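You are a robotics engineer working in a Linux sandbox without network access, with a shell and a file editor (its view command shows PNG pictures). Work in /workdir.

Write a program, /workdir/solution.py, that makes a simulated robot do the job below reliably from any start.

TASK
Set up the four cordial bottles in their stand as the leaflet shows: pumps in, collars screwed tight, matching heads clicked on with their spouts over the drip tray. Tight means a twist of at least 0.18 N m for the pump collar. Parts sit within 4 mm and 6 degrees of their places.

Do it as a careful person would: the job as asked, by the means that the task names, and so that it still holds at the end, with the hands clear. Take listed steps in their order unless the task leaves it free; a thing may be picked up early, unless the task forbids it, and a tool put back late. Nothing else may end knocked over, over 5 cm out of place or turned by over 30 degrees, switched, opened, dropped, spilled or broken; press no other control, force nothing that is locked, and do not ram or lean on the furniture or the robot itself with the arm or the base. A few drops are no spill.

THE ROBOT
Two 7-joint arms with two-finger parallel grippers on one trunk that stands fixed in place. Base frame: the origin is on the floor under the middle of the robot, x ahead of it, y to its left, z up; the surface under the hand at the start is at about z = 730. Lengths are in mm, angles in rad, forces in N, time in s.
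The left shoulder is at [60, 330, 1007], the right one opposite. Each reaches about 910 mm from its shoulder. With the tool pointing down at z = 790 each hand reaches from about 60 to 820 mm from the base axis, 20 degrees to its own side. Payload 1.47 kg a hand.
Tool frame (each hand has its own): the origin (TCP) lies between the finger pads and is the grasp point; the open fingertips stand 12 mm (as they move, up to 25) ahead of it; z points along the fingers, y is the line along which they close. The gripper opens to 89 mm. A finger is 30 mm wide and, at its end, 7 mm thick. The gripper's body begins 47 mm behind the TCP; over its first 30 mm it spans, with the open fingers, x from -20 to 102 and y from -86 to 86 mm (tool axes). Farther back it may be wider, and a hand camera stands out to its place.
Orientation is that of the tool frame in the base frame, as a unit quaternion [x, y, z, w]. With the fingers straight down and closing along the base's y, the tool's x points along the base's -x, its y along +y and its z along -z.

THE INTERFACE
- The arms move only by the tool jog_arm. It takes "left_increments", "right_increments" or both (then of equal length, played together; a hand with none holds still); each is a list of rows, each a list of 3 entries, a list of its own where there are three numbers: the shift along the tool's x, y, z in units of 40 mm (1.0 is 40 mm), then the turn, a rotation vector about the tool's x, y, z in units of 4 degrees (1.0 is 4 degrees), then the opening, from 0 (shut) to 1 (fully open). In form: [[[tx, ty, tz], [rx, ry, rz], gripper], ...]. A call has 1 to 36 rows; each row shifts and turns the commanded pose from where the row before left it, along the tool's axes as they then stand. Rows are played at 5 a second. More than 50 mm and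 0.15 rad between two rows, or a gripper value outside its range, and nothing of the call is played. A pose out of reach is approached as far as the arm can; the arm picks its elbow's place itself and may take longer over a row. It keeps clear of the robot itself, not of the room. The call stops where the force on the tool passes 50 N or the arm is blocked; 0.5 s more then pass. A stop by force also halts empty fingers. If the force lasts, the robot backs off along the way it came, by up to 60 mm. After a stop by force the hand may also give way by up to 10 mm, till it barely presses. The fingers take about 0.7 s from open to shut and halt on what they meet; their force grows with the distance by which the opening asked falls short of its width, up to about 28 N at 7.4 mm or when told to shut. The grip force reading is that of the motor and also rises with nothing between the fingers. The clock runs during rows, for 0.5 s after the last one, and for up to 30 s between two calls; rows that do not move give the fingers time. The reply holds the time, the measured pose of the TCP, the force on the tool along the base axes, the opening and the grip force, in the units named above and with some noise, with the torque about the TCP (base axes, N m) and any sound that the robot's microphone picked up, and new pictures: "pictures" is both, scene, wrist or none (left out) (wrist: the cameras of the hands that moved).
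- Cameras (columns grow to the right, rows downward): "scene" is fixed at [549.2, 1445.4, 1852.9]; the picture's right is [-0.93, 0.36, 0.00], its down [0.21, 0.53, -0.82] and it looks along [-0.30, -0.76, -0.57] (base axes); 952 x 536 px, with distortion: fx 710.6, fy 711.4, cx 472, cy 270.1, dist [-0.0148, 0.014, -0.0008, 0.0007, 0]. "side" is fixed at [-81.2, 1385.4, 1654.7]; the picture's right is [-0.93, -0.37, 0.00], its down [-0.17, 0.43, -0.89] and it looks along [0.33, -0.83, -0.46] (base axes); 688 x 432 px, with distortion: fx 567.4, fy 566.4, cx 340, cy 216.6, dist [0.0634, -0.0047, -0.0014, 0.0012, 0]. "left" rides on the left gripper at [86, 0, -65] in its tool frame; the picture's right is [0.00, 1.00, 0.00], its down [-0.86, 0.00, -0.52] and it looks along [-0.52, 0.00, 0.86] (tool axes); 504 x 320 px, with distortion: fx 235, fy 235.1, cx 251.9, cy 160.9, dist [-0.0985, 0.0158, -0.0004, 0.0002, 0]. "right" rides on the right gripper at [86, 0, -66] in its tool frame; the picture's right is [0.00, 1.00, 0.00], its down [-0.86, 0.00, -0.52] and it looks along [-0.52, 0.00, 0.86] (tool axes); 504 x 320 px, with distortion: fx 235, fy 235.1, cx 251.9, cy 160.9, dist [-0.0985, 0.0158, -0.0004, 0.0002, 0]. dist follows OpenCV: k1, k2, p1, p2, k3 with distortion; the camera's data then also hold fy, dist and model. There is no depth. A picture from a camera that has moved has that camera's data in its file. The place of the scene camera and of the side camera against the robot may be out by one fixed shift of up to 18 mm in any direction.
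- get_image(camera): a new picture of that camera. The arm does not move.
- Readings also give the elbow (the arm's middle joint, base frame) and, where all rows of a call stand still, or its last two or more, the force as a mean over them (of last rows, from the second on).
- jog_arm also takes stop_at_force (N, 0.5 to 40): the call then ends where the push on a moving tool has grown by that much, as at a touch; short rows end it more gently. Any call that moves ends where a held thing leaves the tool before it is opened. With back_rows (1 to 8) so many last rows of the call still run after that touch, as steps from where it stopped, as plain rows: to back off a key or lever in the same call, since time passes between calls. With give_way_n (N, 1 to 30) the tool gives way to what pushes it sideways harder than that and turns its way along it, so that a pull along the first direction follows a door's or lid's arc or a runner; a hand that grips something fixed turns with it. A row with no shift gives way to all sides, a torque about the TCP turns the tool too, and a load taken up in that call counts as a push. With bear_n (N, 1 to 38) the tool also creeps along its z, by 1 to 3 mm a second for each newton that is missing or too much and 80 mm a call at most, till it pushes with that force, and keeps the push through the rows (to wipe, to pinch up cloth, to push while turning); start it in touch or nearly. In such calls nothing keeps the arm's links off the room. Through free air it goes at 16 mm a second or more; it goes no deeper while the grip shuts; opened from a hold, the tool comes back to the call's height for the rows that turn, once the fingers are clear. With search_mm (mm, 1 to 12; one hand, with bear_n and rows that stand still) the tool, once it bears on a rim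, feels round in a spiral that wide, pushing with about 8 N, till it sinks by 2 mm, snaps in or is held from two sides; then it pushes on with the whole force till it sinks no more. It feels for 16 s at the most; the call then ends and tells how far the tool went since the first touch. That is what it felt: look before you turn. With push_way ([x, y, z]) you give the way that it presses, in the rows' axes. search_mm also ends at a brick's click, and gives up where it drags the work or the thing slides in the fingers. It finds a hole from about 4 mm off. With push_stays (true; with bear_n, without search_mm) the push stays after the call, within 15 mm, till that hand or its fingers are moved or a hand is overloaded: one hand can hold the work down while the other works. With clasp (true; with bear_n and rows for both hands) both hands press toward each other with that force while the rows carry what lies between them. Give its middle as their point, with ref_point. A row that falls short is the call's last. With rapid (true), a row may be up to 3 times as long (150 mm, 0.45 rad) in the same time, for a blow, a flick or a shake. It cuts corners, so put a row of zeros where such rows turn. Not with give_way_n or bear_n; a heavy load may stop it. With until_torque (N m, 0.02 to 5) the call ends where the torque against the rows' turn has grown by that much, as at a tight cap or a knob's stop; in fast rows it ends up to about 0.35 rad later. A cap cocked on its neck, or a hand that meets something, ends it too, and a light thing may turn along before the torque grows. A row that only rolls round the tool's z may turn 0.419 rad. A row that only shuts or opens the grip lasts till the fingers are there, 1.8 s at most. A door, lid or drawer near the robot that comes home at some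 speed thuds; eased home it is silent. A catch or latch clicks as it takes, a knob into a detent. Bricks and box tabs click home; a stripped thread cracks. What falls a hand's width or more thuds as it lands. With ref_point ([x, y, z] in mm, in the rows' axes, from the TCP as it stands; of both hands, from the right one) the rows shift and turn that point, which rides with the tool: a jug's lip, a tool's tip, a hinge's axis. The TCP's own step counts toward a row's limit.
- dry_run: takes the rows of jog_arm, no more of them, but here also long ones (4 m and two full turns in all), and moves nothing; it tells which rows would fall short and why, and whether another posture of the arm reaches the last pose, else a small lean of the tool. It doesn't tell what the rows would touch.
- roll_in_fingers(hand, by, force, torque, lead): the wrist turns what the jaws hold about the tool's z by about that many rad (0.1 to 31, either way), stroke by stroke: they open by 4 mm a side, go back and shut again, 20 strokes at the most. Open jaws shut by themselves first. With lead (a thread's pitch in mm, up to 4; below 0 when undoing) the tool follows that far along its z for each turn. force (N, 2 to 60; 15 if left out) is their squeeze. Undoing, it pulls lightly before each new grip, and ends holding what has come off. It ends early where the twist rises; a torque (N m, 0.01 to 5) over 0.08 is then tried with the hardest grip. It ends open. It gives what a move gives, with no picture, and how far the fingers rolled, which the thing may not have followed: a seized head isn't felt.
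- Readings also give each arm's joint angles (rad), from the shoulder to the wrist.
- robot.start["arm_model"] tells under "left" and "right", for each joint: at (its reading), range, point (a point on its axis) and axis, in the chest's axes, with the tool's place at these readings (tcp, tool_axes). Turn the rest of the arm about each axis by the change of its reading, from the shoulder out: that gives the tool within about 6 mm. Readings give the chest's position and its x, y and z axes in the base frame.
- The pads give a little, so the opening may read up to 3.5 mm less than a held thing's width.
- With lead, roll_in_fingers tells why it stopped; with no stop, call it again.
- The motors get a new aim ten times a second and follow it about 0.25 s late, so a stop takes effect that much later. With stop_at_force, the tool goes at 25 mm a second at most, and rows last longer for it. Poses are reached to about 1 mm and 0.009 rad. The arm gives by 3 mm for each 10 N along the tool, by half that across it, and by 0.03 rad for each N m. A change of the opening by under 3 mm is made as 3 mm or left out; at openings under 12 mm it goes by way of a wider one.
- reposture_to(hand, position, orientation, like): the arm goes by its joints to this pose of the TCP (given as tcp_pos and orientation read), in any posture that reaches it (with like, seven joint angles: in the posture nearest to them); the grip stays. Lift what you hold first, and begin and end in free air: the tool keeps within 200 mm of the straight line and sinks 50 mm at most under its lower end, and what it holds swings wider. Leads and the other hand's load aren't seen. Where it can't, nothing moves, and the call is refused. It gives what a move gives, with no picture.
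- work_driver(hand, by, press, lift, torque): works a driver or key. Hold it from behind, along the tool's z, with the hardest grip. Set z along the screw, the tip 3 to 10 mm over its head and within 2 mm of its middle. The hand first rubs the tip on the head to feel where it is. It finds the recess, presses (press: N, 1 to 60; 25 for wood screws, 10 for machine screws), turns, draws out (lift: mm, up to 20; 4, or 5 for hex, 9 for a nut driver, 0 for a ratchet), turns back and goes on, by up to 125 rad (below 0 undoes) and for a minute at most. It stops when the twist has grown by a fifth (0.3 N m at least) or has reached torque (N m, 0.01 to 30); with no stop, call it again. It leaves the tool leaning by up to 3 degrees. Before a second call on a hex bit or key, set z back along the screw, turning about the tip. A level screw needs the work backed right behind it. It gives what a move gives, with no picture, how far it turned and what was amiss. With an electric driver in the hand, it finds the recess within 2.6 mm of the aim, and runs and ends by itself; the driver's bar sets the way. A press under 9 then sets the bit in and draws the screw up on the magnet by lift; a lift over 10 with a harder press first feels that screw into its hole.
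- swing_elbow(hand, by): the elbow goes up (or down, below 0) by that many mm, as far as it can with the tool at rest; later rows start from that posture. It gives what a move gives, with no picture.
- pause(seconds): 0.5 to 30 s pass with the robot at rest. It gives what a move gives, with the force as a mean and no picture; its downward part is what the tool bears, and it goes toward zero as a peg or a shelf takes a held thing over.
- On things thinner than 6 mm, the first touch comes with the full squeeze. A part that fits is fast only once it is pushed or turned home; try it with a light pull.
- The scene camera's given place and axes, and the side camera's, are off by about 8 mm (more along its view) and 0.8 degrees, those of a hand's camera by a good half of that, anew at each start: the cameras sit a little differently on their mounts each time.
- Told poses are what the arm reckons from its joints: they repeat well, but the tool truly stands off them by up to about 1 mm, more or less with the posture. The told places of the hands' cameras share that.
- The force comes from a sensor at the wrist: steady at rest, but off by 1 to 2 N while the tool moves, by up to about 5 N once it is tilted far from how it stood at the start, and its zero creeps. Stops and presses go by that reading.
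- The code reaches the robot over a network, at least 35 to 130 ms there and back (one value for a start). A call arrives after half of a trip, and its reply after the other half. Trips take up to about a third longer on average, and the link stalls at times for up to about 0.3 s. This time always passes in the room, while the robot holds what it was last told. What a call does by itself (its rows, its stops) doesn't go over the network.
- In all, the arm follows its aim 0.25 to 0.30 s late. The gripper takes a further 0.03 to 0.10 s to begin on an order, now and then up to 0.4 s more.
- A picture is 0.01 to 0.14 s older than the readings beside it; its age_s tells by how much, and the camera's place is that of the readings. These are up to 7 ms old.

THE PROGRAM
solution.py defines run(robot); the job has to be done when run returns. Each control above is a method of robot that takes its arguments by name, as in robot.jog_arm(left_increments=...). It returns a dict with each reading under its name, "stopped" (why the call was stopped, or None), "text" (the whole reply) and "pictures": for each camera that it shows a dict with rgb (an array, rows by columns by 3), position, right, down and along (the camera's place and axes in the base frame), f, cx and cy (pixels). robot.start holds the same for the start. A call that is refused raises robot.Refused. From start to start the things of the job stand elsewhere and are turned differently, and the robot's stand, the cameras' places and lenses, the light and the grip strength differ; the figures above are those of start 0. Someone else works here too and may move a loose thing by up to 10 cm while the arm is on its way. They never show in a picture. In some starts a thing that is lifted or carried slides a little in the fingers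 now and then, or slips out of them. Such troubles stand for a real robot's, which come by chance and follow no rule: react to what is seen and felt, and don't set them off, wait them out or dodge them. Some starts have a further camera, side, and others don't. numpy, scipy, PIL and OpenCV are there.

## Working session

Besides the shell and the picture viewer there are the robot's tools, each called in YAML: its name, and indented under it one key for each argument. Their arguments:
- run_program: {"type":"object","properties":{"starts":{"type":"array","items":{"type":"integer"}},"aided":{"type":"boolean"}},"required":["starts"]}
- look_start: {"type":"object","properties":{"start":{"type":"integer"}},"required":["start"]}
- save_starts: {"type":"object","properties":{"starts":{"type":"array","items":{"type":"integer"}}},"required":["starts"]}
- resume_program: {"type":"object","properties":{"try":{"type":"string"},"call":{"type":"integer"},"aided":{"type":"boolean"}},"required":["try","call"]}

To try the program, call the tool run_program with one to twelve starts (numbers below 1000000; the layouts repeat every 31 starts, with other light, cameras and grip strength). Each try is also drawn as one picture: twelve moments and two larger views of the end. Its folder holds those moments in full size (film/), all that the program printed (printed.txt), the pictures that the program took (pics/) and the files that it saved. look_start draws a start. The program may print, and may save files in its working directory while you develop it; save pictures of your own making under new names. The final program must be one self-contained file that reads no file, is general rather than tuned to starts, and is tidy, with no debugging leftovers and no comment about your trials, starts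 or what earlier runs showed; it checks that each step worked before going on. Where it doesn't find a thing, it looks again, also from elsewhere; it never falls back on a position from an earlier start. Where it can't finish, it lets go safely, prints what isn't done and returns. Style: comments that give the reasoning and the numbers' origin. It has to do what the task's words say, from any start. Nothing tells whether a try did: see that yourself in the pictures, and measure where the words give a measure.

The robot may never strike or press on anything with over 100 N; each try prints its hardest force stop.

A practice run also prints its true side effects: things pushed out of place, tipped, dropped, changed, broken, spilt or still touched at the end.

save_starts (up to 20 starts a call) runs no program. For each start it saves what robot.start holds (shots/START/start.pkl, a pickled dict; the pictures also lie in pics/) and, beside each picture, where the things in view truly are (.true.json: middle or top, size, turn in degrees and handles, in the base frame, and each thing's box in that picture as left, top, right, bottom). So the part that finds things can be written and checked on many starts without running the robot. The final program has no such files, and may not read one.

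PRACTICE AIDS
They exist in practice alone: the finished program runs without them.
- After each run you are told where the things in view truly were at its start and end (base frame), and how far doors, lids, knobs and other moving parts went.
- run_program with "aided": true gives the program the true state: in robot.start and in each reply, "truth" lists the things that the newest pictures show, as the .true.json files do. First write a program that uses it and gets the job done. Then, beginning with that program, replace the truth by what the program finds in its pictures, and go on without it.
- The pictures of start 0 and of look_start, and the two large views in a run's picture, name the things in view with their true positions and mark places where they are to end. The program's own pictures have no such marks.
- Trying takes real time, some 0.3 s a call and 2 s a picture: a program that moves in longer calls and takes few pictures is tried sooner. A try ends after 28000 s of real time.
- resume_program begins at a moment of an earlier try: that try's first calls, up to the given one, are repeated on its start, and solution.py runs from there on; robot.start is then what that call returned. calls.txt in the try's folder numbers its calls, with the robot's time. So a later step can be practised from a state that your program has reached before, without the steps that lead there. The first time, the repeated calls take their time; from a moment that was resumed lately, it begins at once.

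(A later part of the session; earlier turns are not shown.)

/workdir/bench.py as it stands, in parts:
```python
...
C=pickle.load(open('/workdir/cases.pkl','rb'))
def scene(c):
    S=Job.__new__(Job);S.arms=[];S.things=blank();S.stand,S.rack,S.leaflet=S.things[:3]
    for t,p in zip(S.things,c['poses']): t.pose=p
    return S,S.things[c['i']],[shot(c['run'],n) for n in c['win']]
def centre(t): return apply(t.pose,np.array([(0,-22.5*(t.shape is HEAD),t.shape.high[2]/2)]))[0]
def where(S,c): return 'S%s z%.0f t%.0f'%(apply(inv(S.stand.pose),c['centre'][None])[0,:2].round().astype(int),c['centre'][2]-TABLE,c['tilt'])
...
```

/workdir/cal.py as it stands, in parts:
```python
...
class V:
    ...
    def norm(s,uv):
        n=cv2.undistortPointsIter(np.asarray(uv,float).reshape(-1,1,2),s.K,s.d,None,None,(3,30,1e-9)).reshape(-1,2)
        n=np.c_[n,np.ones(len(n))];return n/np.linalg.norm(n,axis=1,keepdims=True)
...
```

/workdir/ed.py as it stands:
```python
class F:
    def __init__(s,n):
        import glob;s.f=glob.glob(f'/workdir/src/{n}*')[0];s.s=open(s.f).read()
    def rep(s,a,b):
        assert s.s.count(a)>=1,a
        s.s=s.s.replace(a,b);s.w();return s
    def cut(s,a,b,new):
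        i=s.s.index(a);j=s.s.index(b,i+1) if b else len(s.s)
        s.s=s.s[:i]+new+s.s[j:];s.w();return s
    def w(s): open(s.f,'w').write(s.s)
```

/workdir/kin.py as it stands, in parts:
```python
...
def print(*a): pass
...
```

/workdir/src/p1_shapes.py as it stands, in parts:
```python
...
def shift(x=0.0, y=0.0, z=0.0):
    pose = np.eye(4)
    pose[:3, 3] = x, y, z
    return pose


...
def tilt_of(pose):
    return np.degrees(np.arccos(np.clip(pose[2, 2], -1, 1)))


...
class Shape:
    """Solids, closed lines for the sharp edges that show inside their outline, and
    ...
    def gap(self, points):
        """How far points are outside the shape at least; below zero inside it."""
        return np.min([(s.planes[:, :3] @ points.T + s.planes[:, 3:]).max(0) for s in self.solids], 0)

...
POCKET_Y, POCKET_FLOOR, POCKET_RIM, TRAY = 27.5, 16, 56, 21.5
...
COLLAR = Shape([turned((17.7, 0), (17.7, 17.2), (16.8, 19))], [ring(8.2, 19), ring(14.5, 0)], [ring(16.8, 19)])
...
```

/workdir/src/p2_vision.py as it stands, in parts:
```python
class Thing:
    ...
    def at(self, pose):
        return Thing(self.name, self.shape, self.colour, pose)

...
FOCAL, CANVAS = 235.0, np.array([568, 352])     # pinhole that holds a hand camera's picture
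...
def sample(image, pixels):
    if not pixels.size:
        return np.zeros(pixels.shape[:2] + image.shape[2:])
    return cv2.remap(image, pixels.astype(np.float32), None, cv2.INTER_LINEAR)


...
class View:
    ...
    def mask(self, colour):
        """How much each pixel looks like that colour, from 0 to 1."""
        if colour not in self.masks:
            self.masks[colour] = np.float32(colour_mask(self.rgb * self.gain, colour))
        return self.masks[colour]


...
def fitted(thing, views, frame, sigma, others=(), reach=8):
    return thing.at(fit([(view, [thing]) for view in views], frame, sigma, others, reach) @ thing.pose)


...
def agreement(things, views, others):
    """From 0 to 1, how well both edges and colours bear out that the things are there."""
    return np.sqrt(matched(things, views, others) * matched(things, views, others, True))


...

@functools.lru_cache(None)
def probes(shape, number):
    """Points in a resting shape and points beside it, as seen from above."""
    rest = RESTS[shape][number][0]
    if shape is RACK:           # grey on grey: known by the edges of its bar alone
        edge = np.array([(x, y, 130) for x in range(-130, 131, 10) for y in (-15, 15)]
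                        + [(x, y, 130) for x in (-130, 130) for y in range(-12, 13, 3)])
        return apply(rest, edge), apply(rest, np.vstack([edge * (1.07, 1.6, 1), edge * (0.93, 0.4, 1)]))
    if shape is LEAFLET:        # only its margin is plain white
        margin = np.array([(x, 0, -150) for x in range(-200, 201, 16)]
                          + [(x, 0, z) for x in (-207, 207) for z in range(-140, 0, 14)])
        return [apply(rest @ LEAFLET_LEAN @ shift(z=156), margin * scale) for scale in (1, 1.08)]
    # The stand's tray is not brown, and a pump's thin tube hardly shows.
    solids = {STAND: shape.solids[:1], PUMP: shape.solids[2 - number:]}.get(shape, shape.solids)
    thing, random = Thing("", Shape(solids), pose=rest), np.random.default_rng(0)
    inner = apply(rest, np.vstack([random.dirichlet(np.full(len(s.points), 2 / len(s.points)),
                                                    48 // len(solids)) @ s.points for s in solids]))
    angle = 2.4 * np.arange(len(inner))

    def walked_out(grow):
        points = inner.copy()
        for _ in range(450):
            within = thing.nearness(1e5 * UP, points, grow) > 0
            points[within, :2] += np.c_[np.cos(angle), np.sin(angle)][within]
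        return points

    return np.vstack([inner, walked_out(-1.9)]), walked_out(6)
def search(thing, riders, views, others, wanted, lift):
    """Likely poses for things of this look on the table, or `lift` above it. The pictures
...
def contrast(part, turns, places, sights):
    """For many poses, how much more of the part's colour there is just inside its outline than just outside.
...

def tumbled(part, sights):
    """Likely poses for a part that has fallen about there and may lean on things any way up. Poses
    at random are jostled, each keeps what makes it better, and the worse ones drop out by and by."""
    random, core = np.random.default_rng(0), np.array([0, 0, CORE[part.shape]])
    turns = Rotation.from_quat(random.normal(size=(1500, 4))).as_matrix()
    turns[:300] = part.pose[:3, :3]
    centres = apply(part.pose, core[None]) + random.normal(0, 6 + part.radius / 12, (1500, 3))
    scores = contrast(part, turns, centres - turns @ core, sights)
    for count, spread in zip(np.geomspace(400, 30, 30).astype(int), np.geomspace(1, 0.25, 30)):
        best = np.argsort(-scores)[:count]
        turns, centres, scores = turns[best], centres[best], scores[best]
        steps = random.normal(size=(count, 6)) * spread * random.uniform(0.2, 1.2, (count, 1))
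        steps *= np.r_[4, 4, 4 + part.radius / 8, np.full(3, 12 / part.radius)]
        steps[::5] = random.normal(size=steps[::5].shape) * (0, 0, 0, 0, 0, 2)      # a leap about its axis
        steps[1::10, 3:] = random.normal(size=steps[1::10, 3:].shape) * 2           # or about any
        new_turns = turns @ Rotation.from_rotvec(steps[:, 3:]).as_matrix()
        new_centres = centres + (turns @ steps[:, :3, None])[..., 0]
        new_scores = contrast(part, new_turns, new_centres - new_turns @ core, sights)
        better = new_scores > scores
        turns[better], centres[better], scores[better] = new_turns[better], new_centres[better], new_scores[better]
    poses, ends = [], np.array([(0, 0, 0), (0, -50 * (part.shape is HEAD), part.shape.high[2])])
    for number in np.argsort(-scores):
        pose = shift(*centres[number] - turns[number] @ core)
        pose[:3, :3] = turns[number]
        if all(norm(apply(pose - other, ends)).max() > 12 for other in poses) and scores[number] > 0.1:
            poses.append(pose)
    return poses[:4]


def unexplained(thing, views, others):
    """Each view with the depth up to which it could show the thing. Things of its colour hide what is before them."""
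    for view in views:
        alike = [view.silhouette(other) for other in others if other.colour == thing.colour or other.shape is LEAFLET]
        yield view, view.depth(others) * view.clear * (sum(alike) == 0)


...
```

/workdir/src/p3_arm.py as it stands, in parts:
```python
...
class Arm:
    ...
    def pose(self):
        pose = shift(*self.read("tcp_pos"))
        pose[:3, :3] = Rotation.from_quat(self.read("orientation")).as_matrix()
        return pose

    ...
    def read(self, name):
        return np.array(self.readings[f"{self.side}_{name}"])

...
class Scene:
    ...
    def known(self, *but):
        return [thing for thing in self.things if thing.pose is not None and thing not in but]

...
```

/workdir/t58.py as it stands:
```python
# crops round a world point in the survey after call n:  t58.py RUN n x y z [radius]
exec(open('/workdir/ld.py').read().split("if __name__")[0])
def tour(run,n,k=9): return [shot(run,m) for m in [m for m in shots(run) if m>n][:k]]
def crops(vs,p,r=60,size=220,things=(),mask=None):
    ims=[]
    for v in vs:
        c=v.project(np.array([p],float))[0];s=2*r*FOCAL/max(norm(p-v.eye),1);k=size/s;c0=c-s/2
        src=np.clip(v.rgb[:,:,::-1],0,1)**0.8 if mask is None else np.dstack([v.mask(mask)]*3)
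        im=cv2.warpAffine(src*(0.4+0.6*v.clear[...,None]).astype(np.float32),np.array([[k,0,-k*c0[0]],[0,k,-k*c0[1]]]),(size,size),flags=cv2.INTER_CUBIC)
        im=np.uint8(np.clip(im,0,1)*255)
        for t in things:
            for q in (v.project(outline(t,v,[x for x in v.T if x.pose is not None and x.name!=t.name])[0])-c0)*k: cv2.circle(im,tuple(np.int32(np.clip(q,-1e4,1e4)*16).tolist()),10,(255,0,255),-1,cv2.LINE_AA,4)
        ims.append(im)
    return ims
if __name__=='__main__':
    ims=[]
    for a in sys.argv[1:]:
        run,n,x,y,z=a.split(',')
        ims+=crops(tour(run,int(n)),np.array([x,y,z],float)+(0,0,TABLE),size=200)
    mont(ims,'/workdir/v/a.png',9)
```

```bash
cd /workdir && cat > e2.py <<'E'
from ed import F
F('p2').rep('''        weight = (1 - abs(far[:, inside] - far[:, outside]) / 2.2).clip(0) * seen[:, inside] * seen[:, outside]
        total, count = total + (weight * (colour[:, inside] - colour[:, outside])).sum(1), count + weight.sum(1)
    return total / count
''','''        weight = (1 - abs(far[:, inside] - far[:, outside]) / 2.2).clip(0)
        step = (colour[:, inside] - colour[:, outside]) * seen[:, inside] * seen[:, outside]
        total += (weight * step).sum(1) / (weight.sum(1) + 5)
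    return total
''').rep("    total, count = 0, 25\n","    total = 0\n").rep("scores[number] > 0.1","scores[number] > 0.3")
E
python3 e2.py
cat > t61.py <<'E'
exec(open('/workdir/bench.py').read().split("if __name__=='__main__':\n    res")[0])
res={}
for k in [int(a) for a in sys.argv[2:]]:
    c=C[k];S,t,views=scene(c);others=S.known(t);t0=time.process_time()
    starts=[s for lift in (0,TRAY-3,POCKET_RIM-3) for s in search(t,[],views,others,4 if t.shape is COLLAR else 1,lift)]
    starts+=[S.stand.pose@shift(x,y,z) for x in range(-140,141,35) for y,z in ((-40,TRAY),(POCKET_Y,140))]
    starts=sorted(starts,key=lambda s:norm(centre(t.at(s))-c['centre']))[:3]
    t1=time.process_time();sights=list(unexplained(t,views,others));t2=time.process_time()
    print(k,c['name'],where(S,c));best=0
    for s in starts:
        t3=time.process_time();out=tumbled(t.at(s),sights);t4=time.process_time();line='  seed %.0f:'%norm(centre(t.at(s))-c['centre'])
        for p in out:
            g=t.at(p);cs=lambda g:contrast(t,g.pose[None,:3,:3],g.pose[None,:3,3],sights)[0];line+=' | %.0f/%.0f c%.1f'%(norm(centre(g)-c['centre']),tilt_of(g.pose)-c['tilt'],cs(g))
            for px in (4,4,2): g=fitted(g,views,shift(*g.middle),(8,8,8,.2,.2,.3),others,px)
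            a=agreement(g,views,others)
            if a>best: best=a;res[k]=g.pose
            line+=' > %.0f/%.0f c%.1f a%.2f'%(norm(centre(g)-c['centre']),tilt_of(g.pose)-c['tilt'],cs(g),a)
        print(line,flush=True)
pickle.dump(res,open(f'v/{sys.argv[1]}.pkl','wb'))
E
(python3 t61.py a  26 79 81 117 119 144 > o1.txt 2>&1 &) ; python3 t61.py b 146 147 148 102 103 116 134 140 > o2.txt 2>&1; sleep 3; cat o1.txt o2.txt
```

```text
26 pump S[ 67 125] z9 t85
  seed 20: | 18/-3 c0.8 > 18/-2 c0.8 a0.39 | 7/0 c0.7 > 1/-0 c0.6 a0.50 | 6/6 c0.7 > 1/-0 c0.7 a0.50 | 11/-5 c0.7 > 1/-0 c0.5 a0.50
  seed 35: | 22/3 c0.6 > 18/-2 c0.8 a0.39 | 80/-16 c0.6 > 81/-3 c0.5 a0.35 | 39/36 c0.6 > 33/26 c0.6 a0.26 | 26/12 c0.6 > 18/-2 c0.6 a0.40
  seed 42: | 38/26 c0.7 > 35/28 c0.6 a0.25 | 27/12 c0.6 > 22/6 c0.7 a0.30 | 32/7 c0.6 > 34/21 c0.5 a0.25 | 72/63 c0.6 > 70/61 c0.6 a0.12
79 pump S[-33  98] z45 t58
  seed 41: | 57/81 c1.1 > 59/77 c1.0 a0.19 | 28/-41 c1.0 > 29/-42 c1.0 a0.19 | 67/91 c1.0 > 69/92 c0.9 a0.13 | 57/80 c1.0 > 60/80 c1.0 a0.19
  seed 60: | 55/19 c0.7 > 52/15 c0.8 a0.17 | 94/-3 c0.7 > 98/-1 c0.5 a0.18 | 67/15 c0.7 > 66/18 c0.6 a0.13 | 71/28 c0.7 > 75/29 c0.6 a0.15
  seed 63: | 69/69 c1.2 > 68/69 c1.0 a0.24 | 61/103 c1.0 > 63/102 c1.0 a0.19 | 67/99 c1.0 > 64/96 c1.2 a0.21 | 68/88 c1.0 > 65/91 c1.0 a0.22
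81 pump S[-202  159] z13 t82
  seed 49: | 28/1 c0.6 > 22/-1 c0.6 a0.40 | 26/36 c0.6 > 33/40 c0.4 a0.19 | 10/21 c0.6 > 10/22 c0.2 a0.23 | 36/44 c0.6 > 30/39 c0.5 a0.15
  seed 61: | 67/10 c0.7 > 65/13 c0.6 a0.32 | 48/10 c0.7 > 56/10 c0.4 a0.29 | 9/3 c0.7 > 2/1 c0.8 a0.57 | 18/2 c0.6 > 21/-1 c0.6 a0.39
  seed 63: | 78/82 c0.4 > 78/84 c0.4 a0.13 | 67/63 c0.4 > 64/67 c0.3 a0.13 | 19/-53 c0.4 > 18/-61 c0.3 a0.24 | 56/62 c0.4 > 58/61 c0.3 a0.18
117 pump S[-77 -47] z45 t58
  seed 40: | 32/9 c1.0 > 26/3 c0.8 a0.37 | 29/-11 c0.9 > 25/-6 c1.0 a0.42 | 12/4 c0.9 > 1/-1 c0.6 a0.63 | 31/15 c0.9 > 24/5 c1.0 a0.38
  seed 58: | 70/96 c0.7 > 71/93 c0.5 a0.29 | 58/69 c0.6 > 64/69 c0.5 a0.29 | 90/91 c0.6 > 89/94 c0.5 a0.26 | 91/109 c0.6 > 90/107 c0.4 a0.25
  seed 64: | 69/-15 c0.5 > 68/-13 c0.5 a0.21 | 61/-41 c0.5 > 60/-39 c0.6 a0.25 | 45/-50 c0.5 > 49/-49 c0.4 a0.26 | 16/-55 c0.5 > 23/-51 c0.5 a0.33
119 pump S[ 15 245] z15 t85
  seed 22: | 5/0 c1.4 > 1/0 c1.2 a0.59 | 25/4 c1.2 > 17/-0 c0.8 a0.42 | 27/10 c1.1 > 17/-0 c0.7 a0.43 | 32/20 c1.1 > 22/10 c0.8 a0.28
  seed 49: | 7/-5 c1.2 > 1/0 c1.2 a0.59 | 23/-1 c1.1 > 17/-0 c0.8 a0.42 | 24/-3 c1.1 > 19/-3 c0.8 a0.38 | 25/13 c1.1 > 17/-0 c0.9 a0.43
  seed 67: | 10/4 c1.2 > 1/0 c1.2 a0.59 | 82/8 c1.1 > 83/8 c1.0 a0.28 | 63/13 c1.1 > 63/11 c0.5 a0.34 | 83/14 c1.1 > 84/18 c1.3 a0.26
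144 green bottle S[ 36 -71] z48 t70
  seed 2: | 8/33 c1.7 > 2/36 c1.2 a0.36 | 4/28 c1.6 > 2/27 c1.5 a0.29 | 3/-6 c1.6 > 1/-1 c1.7 a0.62 | 11/32 c1.6 > 5/32 c1.3 a0.25
  seed 12: | 21/11 c1.7 > 1/-1 c1.5 a0.62 | 5/-2 c1.5 > 1/-1 c1.7 a0.62 | 6/8 c1.5 > 1/-1 c1.7 a0.62 | 33/19 c1.5 > 15/16 c0.7 a0.26
  seed 20: | 46/17 c1.6 > 42/16 c1.2 a0.09 | 5/-17 c1.6 > 1/-1 c1.8 a0.62 | 11/-21 c1.5 > 1/-1 c1.7 a0.62 | 20/16 c1.3 > 17/11 c1.3 a0.20
146 green head S[ 26 -27] z57 t83
  seed 17: | 30/-43 c1.1 > 27/-33 c1.1 a0.14 | 34/-23 c1.0 > 18/-25 c1.4 a0.30 | 19/-25 c1.0 > 16/-29 c0.4 a0.15 | 12/56 c1.0 > 14/51 c1.3 a0.33
  seed 19: | 23/-26 c1.3 > 21/-28 c1.1 a0.15 | 22/-17 c1.1 > 19/-9 c0.3 a0.16 | 21/54 c1.1 > 15/54 c0.5 a0.17 | 19/-63 c1.0 > 17/-58 c0.8 a0.18
  seed 20: | 13/-3 c1.6 > 6/2 c0.6 a0.36 | 23/72 c1.6 > 32/71 c0.8 a0.32 | 30/76 c1.5 > 41/74 c0.6 a0.31 | 20/81 c1.5 > 27/64 c1.1 a0.44
147 green head S[ 26 -18] z55 t80
  seed 20: | 28/77 c1.2 > 23/69 c1.1 a0.17 | 37/54 c1.2 > 37/59 c1.0 a0.38 | 21/43 c1.2 > 16/45 c0.6 a0.17 | 19/6 c1.2 > 22/30 c0.9 a0.17
  seed 26: | 24/-1 c1.5 > 37/4 c0.8 a0.53 | 11/-32 c1.5 > 12/-31 c0.7 a0.36 | 32/-64 c1.4 > 25/-44 c0.6 a0.33 | 24/35 c1.4 > 19/29 c1.2 a0.29
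  seed 27: | 26/77 c1.7 > 26/60 c1.2 a0.36 | 34/56 c1.4 > 35/64 c0.8 a0.31 | 8/75 c1.4 > 20/67 c0.5 a0.41 | 29/77 c1.4 > 32/54 c1.2 a0.32
148 green head S[ 26 -17] z55 t80
  seed 21: | 10/77 c1.3 > 17/63 c0.9 a0.35 | 15/60 c1.3 > 25/60 c1.2 a0.43 | 18/24 c1.2 > 31/15 c0.7 a0.49 | 32/23 c1.2 > 23/34 c1.1 a0.24
  seed 25: | 23/92 c1.3 > 26/67 c0.9 a0.21 | 22/-43 c1.2 > 25/-49 c0.6 a0.33 | 36/-47 c1.2 > 36/-56 c0.7 a0.19 | 19/-11 c1.2 > 9/-4 c1.2 a0.28
  seed 26: | 27/-75 c1.4 > 28/-55 c0.4 a0.37 | 8/-18 c1.3 > 8/-12 c0.8 a0.35 | 13/37 c1.3 > 6/28 c0.9 a0.33 | 31/-48 c1.3 > 25/-32 c1.3 a0.32
102 collar S[-43 -40] z31 t0
  seed 8: | 35/121 c1.0 > 32/127 c0.8 a0.27 | 23/90 c0.9 > 16/70 c0.6 a0.31 | 28/21 c0.9 > 19/5 c0.7 a0.28 | 13/48 c0.9 > 9/38 c0.4 a0.29
  seed 9: | 37/59 c0.9 > 37/38 c0.6 a0.21 | 19/86 c0.9 > 15/67 c0.6 a0.32 | 8/154 c0.9 > 1/163 c0.4 a0.35 | 26/148 c0.9 > 21/126 c0.8 a0.29
  seed 27: | 9/158 c0.7 > 1/166 c0.5 a0.35 | 6/170 c0.6 > 1/165 c0.5 a0.35 | 22/114 c0.6 > 28/123 c0.5 a0.19 | 21/149 c0.6 > 12/171 c0.6 a0.22
103 red head S[220   7] z24 t81
  seed 7: | 7/72 c2.1 > 4/76 c2.2 a0.40 | 3/8 c2.1 > 2/0 c2.5 a0.58 | 5/74 c2.0 > 2/66 c2.0 a0.48 | 12/83 c2.0 > 5/77 c2.3 a0.40
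  seed 9: | 5/85 c2.2 > 3/65 c2.0 a0.48 | 4/55 c2.0 > 4/44 c2.3 a0.50 | 13/89 c1.9 > 5/77 c2.3 a0.39 | 7/-1 c1.9 > 2/0 c2.5 a0.58
  seed 9: | 6/66 c1.9 > 7/54 c1.5 a0.36 | 2/-16 c1.9 > 2/0 c2.5 a0.58 | 7/72 c1.8 > 3/64 c2.0 a0.49 | 4/-27 c1.6 > 2/0 c2.5 a0.58
116 collar S[-75  33] z143 t62
  seed 9: | 4/70 c1.8 > 2/62 c1.5 a0.43 | 2/-15 c1.8 > 2/-5 c1.3 a0.32 | 4/79 c1.7 > 8/68 c1.8 a0.30 | 2/7 c1.7 > 2/19 c1.5 a0.30
  seed 31: | 6/75 c1.7 > 2/62 c1.4 a0.46 | 5/5 c1.6 > 1/-1 c1.6 a0.50 | 7/2 c1.5 > 5/-2 c1.2 a0.30 | 2/69 c1.5 > 4/64 c1.5 a0.32
  seed 40: | 6/28 c1.2 > 1/1 c1.4 a0.51 | 4/-9 c1.2 > 8/-16 c1.5 a0.28 | 8/70 c1.1 > 8/67 c1.3 a0.24 | 10/-4 c0.9 > 5/4 c1.0 a0.26
134 collar S[-15 -46] z31 t0
  seed 16: | 10/96 c1.0 > 4/101 c0.8 a0.24 | 9/26 c0.9 > 1/4 c0.4 a0.30 | 2/168 c0.9 > 3/149 c0.7 a0.28 | 9/70 c0.9 > 5/84 c0.3 a0.21
  seed 21: | 5/87 c0.9 > 4/101 c0.8 a0.24 | 6/15 c0.9 > 1/3 c0.5 a0.31 | 12/16 c0.9 > 1/40 c0.5 a0.27 | 1/155 c0.9 > 1/149 c0.8 a0.26
  seed 50: | 53/115 c0.6 > 54/116 c0.5 a0.15 | 51/134 c0.6 > 56/137 c0.1 a0.10 | 58/116 c0.6 > 60/116 c0.4 a0.19 | 68/123 c0.5 > 67/116 c0.3 a0.14
140 collar S[ 17 -32] z31 t0
  seed 10: | 24/100 c1.1 > 18/122 c0.5 a0.20 | 25/91 c1.1 > 23/89 c0.8 a0.16 | 27/100 c1.0 > 25/104 c0.5 a0.15 | 31/90 c1.0 > 30/87 c1.0 a0.15
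  seed 19: | 23/110 c1.1 > 24/113 c0.9 a0.18 | 25/65 c1.0 > 22/66 c0.8 a0.18 | 19/143 c1.0 > 15/140 c0.8 a0.18 | 22/81 c1.0 > 20/73 c0.8 a0.19
  seed 19: | 34/80 c1.3 > 25/62 c0.5 a0.23 | 38/125 c1.1 > 30/130 c0.8 a0.20 | 22/96 c1.0 > 17/84 c0.6 a0.15 | 23/11 c1.0 > 21/13 c0.4 a0.20
```

```bash
cd /workdir && cat > e2.py <<'E'
from ed import F
F('p2').cut('''@functools.lru_cache(None)
def bristles''','def tumbled','''@functools.lru_cache(None)
def shells(shape):
    """Points 1.5 under a shape's surface, as many for each of its solids, and then points 5 over it."""
    points = np.random.default_rng(0).uniform(shape.low - 6, shape.high + 6, (100000, 3))
    gaps = np.array([Shape([solid]).gap(points) for solid in shape.solids])
    return np.float32([point for level in (-1.5, 5) for number in range(len(gaps)) for point in points[
        (abs(gaps.min(0) - level) < 0.7) & (gaps.argmin(0) == number)][:120 // len(gaps)]])


def likeness(part, turns, places, sights):
    """For many poses, how fully the part's colour fills it in all views, less what is round it in all."""
    total, count = 0, 0.5
    for view, depth in sights:
        local = np.float32(view.pose[:3, :3].T @ turns) @ shells(part.shape).T \\
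            + np.float32((places - view.eye) @ view.pose[:3, :3])[..., None]
        pixels = np.dstack([FOCAL * local[:, i] / local[:, 2].clip(1) + int(CANVAS[i] / 2) for i in (0, 1)])
        seen = sample(depth, pixels) > np.sqrt((local ** 2).sum(1)) - 6
        total, count = total + seen * sample(view.mask(part.colour), pixels), count + seen
    inner = part.shape.gap(shells(part.shape)) < 0
    return (total / count)[:, inner].mean(1) - W*np.sqrt((((total + 0.25) / count)[:, ~inner] ** 2).mean(1))


W=0.7


''').rep("contrast(","likeness(").rep("scores[number] > 0.3","scores[number] > 0.0")
E
python3 e2.py; sed -i 's/contrast(/likeness(/; s/c%.1f/c%.2f/g' t61.py
(python3 t61.py a  26 79 81 117 119 144 > o1.txt 2>&1 &) ; python3 t61.py b 146 147 148 102 103 116 134 140 > o2.txt 2>&1; sleep 3; cat o1.txt o2.txt
```

```text
26 pump S[ 67 125] z9 t85
  seed 20: | 11/-1 c0.28 > 3/-1 c0.27 a0.43 | 12/-8 c0.26 > 15/-2 c0.27 a0.39 | 13/2 c0.25 > 1/-1 c0.23 a0.50 | 2/0 c0.24 > 1/-1 c0.22 a0.50
  seed 35: | 19/-11 c0.23 > 18/-2 c0.25 a0.39 | 45/49 c0.22 > 43/41 c0.20 a0.18 | 7/6 c0.22 > 1/-0 c0.22 a0.50 | 30/-28 c0.21 > 28/-25 c0.22 a0.30
  seed 42: | 15/-6 c0.23 > 19/-2 c0.25 a0.39 | 17/8 c0.22 > 1/-2 c0.24 a0.49 | 51/47 c0.22 > 52/40 c0.17 a0.18 | 21/2 c0.22 > 19/-2 c0.25 a0.39
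79 pump S[-33  98] z45 t58
  seed 41: | 13/-14 c0.23 > 17/-3 c0.23 a0.27 | 17/-23 c0.22 > 15/-20 c0.22 a0.21 | 29/-4 c0.21 > 27/-1 c0.20 a0.20 | 35/22 c0.20 > 33/19 c0.20 a0.21
  seed 60: | 62/-25 c0.10 > 69/-28 c0.07 a0.08 | 45/62 c0.10 > 47/63 c0.11 a0.14 | 91/-32 c0.09 > 95/-34 c0.04 a0.10 | 46/103 c0.08 > 50/102 c0.06 a0.14
  seed 63: | 30/-29 c0.22 > 35/-30 c0.21 a0.15 | 23/-36 c0.21 > 20/-32 c0.22 a0.19 | 69/97 c0.21 > 70/96 c0.19 a0.13 | 40/-25 c0.21 > 44/-24 c0.20 a0.14
81 pump S[-202  159] z13 t82
  seed 49: | 8/23 c0.17 > 10/21 c0.15 a0.25 | 17/-1 c0.15 > 21/-1 c0.15 a0.39 | 37/-1 c0.15 > 41/-2 c0.15 a0.32 | 8/7 c0.15 > 11/11 c0.09 a0.25
  seed 61: | 69/15 c0.17 > 67/22 c0.12 a0.18 | 79/19 c0.17 > 72/21 c0.12 a0.16 | 73/-10 c0.16 > 66/-3 c0.13 a0.17 | 83/22 c0.16 > 82/24 c0.14 a0.08
  seed 63: | 104/16 c0.09 > 103/18 c0.09 a0.13 | 46/53 c0.08 > 47/54 c0.01 a0.13 | 77/52 c0.08 > 77/54 c0.09 a0.18 | 70/82 c0.08 > 75/85 c0.06 a0.19
117 pump S[-77 -47] z45 t58
  seed 40: | 21/-1 c0.26 > 20/-5 c0.28 a0.46 | 27/17 c0.24 > 2/-3 c0.26 a0.56 | 21/10 c0.22 > 6/-5 c0.28 a0.49 | 35/22 c0.21 > 25/12 c0.24 a0.34
  seed 58: | 54/-42 c0.17 > 51/-45 c0.16 a0.20 | 64/-37 c0.17 > 60/-36 c0.13 a0.21 | 44/-48 c0.16 > 36/-47 c0.13 a0.23 | 52/-48 c0.16 > 43/-48 c0.13 a0.22
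  seed 64: | 111/76 c0.13 > 117/75 c0.13 a0.22 | 106/64 c0.12 > 106/65 c0.08 a0.23 | 86/30 c0.12 > 80/35 c0.05 a0.30 | 66/-23 c0.11 > 60/-25 c0.08 a0.22
119 pump S[ 15 245] z15 t85
  seed 22: | 3/-0 c0.34 > 1/0 c0.31 a0.59 | 15/-2 c0.32 > 17/-0 c0.28 a0.42 | 77/18 c0.29 > 84/18 c0.29 a0.26 | 14/3 c0.29 > 1/0 c0.30 a0.59
  seed 49: | 14/-1 c0.29 > 10/0 c0.29 a0.42 | 70/11 c0.29 > 63/11 c0.26 a0.32 | 17/8 c0.28 > 1/0 c0.30 a0.59 | 23/2 c0.27 > 17/-0 c0.27 a0.42
  seed 67: | 71/8 c0.30 > 66/11 c0.26 a0.31 | 78/12 c0.30 > 84/17 c0.30 a0.26 | 81/8 c0.30 > 83/2 c0.26 a0.32 | 81/3 c0.29 > 83/3 c0.26 a0.33
144 green bottle S[ 36 -71] z48 t70
  seed 2: | 7/29 c0.38 > 4/24 c0.32 a0.27 | 5/25 c0.36 > 2/26 c0.35 a0.28 | 5/30 c0.36 > 3/28 c0.35 a0.28 | 3/-14 c0.35 > 1/-1 c0.38 a0.62
  seed 12: | 6/1 c0.38 > 1/-1 c0.38 a0.62 | 3/-17 c0.36 > 1/-1 c0.36 a0.62 | 19/13 c0.36 > 8/4 c0.35 a0.25 | 19/12 c0.36 > 1/-1 c0.38 a0.62
  seed 20: | 16/39 c0.34 > 8/44 c0.28 a0.30 | 6/-21 c0.34 > 1/-1 c0.38 a0.62 | 7/37 c0.33 > 5/32 c0.37 a0.24 | 8/46 c0.33 > 3/43 c0.31 a0.22
146 green head S[ 26 -27] z57 t83
  seed 17: | 24/36 c0.26 > 18/34 c0.32 a0.29 | 22/-35 c0.22 > 20/-36 c0.20 a0.16 | 25/-23 c0.21 > 23/-16 c0.14 a0.15 | 14/-35 c0.21 > 14/-34 c0.21 a0.15
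  seed 19: | 23/41 c0.25 > 16/39 c0.27 a0.32 | 22/-14 c0.23 > 21/-14 c0.07 a0.13 | 15/-52 c0.22 > 12/-51 c0.20 a0.18 | 12/13 c0.20 > 9/-8 c0.09 a0.15
  seed 20: | 21/49 c0.33 > 19/36 c0.32 a0.29 | 15/-5 c0.31 > 10/-10 c0.25 a0.39 | 20/43 c0.31 > 14/34 c0.33 a0.37 | 9/19 c0.30 > 3/9 c0.26 a0.39
147 green head S[ 26 -18] z55 t80
  seed 20: | 17/27 c0.28 > 1/0 c0.41 a0.57 | 31/-1 c0.26 > 20/-0 c0.36 a0.25 | 30/45 c0.24 > 28/37 c0.24 a0.33 | 22/96 c0.24 > 26/71 c0.10 a0.37
  seed 26: | 22/69 c0.37 > 25/60 c0.27 a0.36 | 21/-43 c0.33 > 22/-36 c0.38 a0.35 | 20/59 c0.32 > 20/52 c0.28 a0.31 | 21/-2 c0.32 > 22/-13 c0.30 a0.29
  seed 27: | 25/72 c0.34 > 25/60 c0.27 a0.36 | 27/61 c0.33 > 27/56 c0.33 a0.32 | 28/53 c0.32 > 24/41 c0.30 a0.30 | 26/32 c0.31 > 21/43 c0.22 a0.31
148 green head S[ 26 -17] z55 t80
  seed 21: | 23/34 c0.30 > 22/41 c0.24 a0.37 | 21/-4 c0.29 > 20/-16 c0.24 a0.27 | 31/-34 c0.28 > 25/-28 c0.31 a0.35 | 26/78 c0.28 > 27/60 c0.30 a0.36
  seed 25: | 24/51 c0.28 > 23/45 c0.27 a0.35 | 32/21 c0.26 > 22/9 c0.33 a0.29 | 26/1 c0.24 > 24/-11 c0.22 a0.25 | 28/64 c0.23 > 30/58 c0.29 a0.26
  seed 26: | 25/66 c0.30 > 27/54 c0.30 a0.22 | 29/26 c0.29 > 19/41 c0.28 a0.33 | 26/72 c0.28 > 25/55 c0.24 a0.33 | 24/-18 c0.27 > 24/-13 c0.20 a0.26
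102 collar S[-43 -40] z31 t0
  seed 8: | 28/48 c0.30 > 22/43 c0.27 a0.22 | 22/142 c0.29 > 19/159 c0.21 a0.29 | 23/10 c0.29 > 16/16 c0.19 a0.29 | 34/112 c0.28 > 31/103 c0.26 a0.18
  seed 9: | 28/145 c0.30 > 19/159 c0.20 a0.28 | 32/49 c0.29 > 25/50 c0.17 a0.25 | 26/11 c0.28 > 19/16 c0.20 a0.28 | 32/82 c0.28 > 24/85 c0.18 a0.21
  seed 27: | 15/11 c0.26 > 3/3 c0.07 a0.40 | 23/118 c0.24 > 16/101 c0.15 a0.23 | 23/87 c0.23 > 28/98 c0.17 a0.19 | 8/143 c0.22 > 4/141 c0.16 a0.27
103 red head S[220   7] z24 t81
  seed 7: | 9/8 c0.43 > 2/0 c0.41 a0.58 | 8/21 c0.42 > 2/0 c0.41 a0.58 | 5/-26 c0.42 > 2/0 c0.41 a0.58 | 20/10 c0.42 > 15/12 c0.30 a0.35
  seed 9: | 8/87 c0.47 > 3/64 c0.40 a0.49 | 6/67 c0.47 > 3/52 c0.42 a0.49 | 21/17 c0.41 > 15/13 c0.29 a0.35 | 11/56 c0.40 > 8/54 c0.32 a0.36
  seed 9: | 2/-34 c0.46 > 2/0 c0.41 a0.58 | 9/-37 c0.44 > 2/-2 c0.42 a0.58 | 7/7 c0.42 > 2/0 c0.41 a0.58 | 6/63 c0.41 > 3/49 c0.42 a0.50
116 collar S[-75  33] z143 t62
  seed 9: | 3/42 c0.46 > 1/57 c0.45 a0.49 | 1/6 c0.44 > 1/-1 c0.46 a0.50
  seed 31: | 2/60 c0.43 > 1/57 c0.45 a0.49 | 2/10 c0.42 > 1/-1 c0.45 a0.50 | 11/4 c0.33 > 1/-1 c0.45 a0.50 | 8/16 c0.32 > 4/37 c0.33 a0.35
  seed 40: | 3/34 c0.32 > 1/39 c0.30 a0.27 | 11/65 c0.26 > 6/61 c0.22 a0.24 | 6/-30 c0.26 > 1/-1 c0.43 a0.50 | 19/23 c0.25 > 11/5 c0.19 a0.18
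134 collar S[-15 -46] z31 t0
  seed 16: | 16/115 c0.23 > 3/131 c0.03 a0.25 | 10/11 c0.22 > 1/1 c0.05 a0.31 | 19/49 c0.22 > 24/53 c0.20 a0.17 | 19/170 c0.22 > 23/159 c0.16 a0.20
  seed 21: | 18/98 c0.22 > 9/96 c0.03 a0.19 | 24/45 c0.22 > 25/48 c0.18 a0.17 | 21/101 c0.22 > 26/107 c0.16 a0.15 | 21/142 c0.22 > 24/136 c0.20 a0.17
  seed 50: | 46/2 c0.14 > 49/21 c-0.12 a0.17 | 47/155 c0.14 > 49/162 c-0.07 a0.18 | 50/50 c0.13 > 47/56 c0.12 a0.07
140 collar S[ 17 -32] z31 t0
  seed 10: | 21/87 c0.33 > 18/73 c0.25 a0.22 | 23/99 c0.32 > 18/108 c0.25 a0.23 | 22/92 c0.31 > 22/101 c0.28 a0.17 | 19/152 c0.31 > 18/157 c0.29 a0.20
  seed 19: | 20/6 c0.31 > 19/27 c0.27 a0.20 | 21/88 c0.30 > 18/71 c0.28 a0.22 | 24/87 c0.30 > 23/92 c0.18 a0.17 | 20/102 c0.30 > 22/96 c0.20 a0.18
  seed 19: | 20/32 c0.33 > 18/25 c0.31 a0.20 | 22/75 c0.33 > 18/72 c0.25 a0.22 | 24/80 c0.32 > 19/94 c0.24 a0.16 | 36/82 c0.32 > 29/67 c0.26 a0.17
```

```bash
cd /workdir && ls && wc -l src/* && cat build.py ed.py
```

```text
addcase.py
agr.py
att.py
bad_bot.pkl
bad_pum.pkl
base.py
bench.py
build.py
c1.py
c2.py
c3.py
c4.py
c5.py
c6.py
cal.py
cal19.pkl
cases.pkl
cases.py
clk.py
col.pkl
dims.pkl
drp.py
dv.py
e1.py
e2.py
ed.py
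fin.py
g1.py
kin.py
lay.py
ld.py
lg.sh
m1.py
m2.py
mis.sh
mont.py
mounts.pkl
mounts_cl.pkl
mounts_true.pkl
mvd.py
o1
o1.txt
o2
o2.txt
ov.py
pics
pm.py
prof
rp.py
runs
seq.py
shots
slp.py
solution.py
solution_042.py
solution_051.py
src
src_bak_016
src_bak_023
src_bak_024
src_bak_025
src_bak_027
src_bak_031
src_bak_041
src_bak_042
src_bak_051
start0
summ.py
t1.py
t10.py
t11.py
t12.py
t13.py
t14.py
t15.py
t16.py
t17.py
t18.py
t19.py
t2.py
t20.py
t21.py
t22.py
t23.py
t24.py
t25.py
t26.py
t27.py
t28.py
t29.py
t3.py
t30.py
t31.py
t32.py
t33.py
t34.py
t35.py
t36.py
t37.py
t38.py
t39.py
t4.py
t40.py
t41.py
t42.py
t43.py
t44.py
t45.py
t46.py
t47.py
t48.py
t49.py
t5.py
t50.py
t51.py
t52.py
t53.py
t54.py
t55.py
t56.py
t57.py
t58.py
t59.py
t6.py
t60.py
t61.py
t7.py
t8.py
t9.py
top.py
v
x1.py
x2.py
x3.py
x_drop.py
x_hard.py
x_resume.py
x_sing.py
x_sing2.py
x_slide.py
x_way.py
yh.py
    87 src/dev.py
   232 src/p1_shapes.py
   485 src/p2_vision.py
   563 src/p3_arm.py
   357 src/p4_hands.py
   414 src/p5_job.py
  2138 total
import sys,glob
dev='dev' in sys.argv
s=''.join(open(f).read() for f in sorted(glob.glob('/workdir/src/p[0-9]*.py')))
if dev: s+=open('/workdir/src/dev.py').read()+''.join(open(f).read() for f in sys.argv[2:])
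else: s=''.join(l for l in s.splitlines(True) if not l.rstrip().endswith('#DEV'))
open('/workdir/solution.py','w').write(s);compile(s,'solution.py','exec');print(len(s.splitlines()),'lines')
class F:
    def __init__(s,n):
        import glob;s.f=glob.glob(f'/workdir/src/{n}*')[0];s.s=open(s.f).read()
    def rep(s,a,b):
        assert s.s.count(a)>=1,a
        s.s=s.s.replace(a,b);s.w();return s
    def cut(s,a,b,new):
        i=s.s.index(a);j=s.s.index(b,i+1) if b else len(s.s)
        s.s=s.s[:i]+new+s.s[j:];s.w();return s
    def w(s): open(s.f,'w').write(s.s)
```

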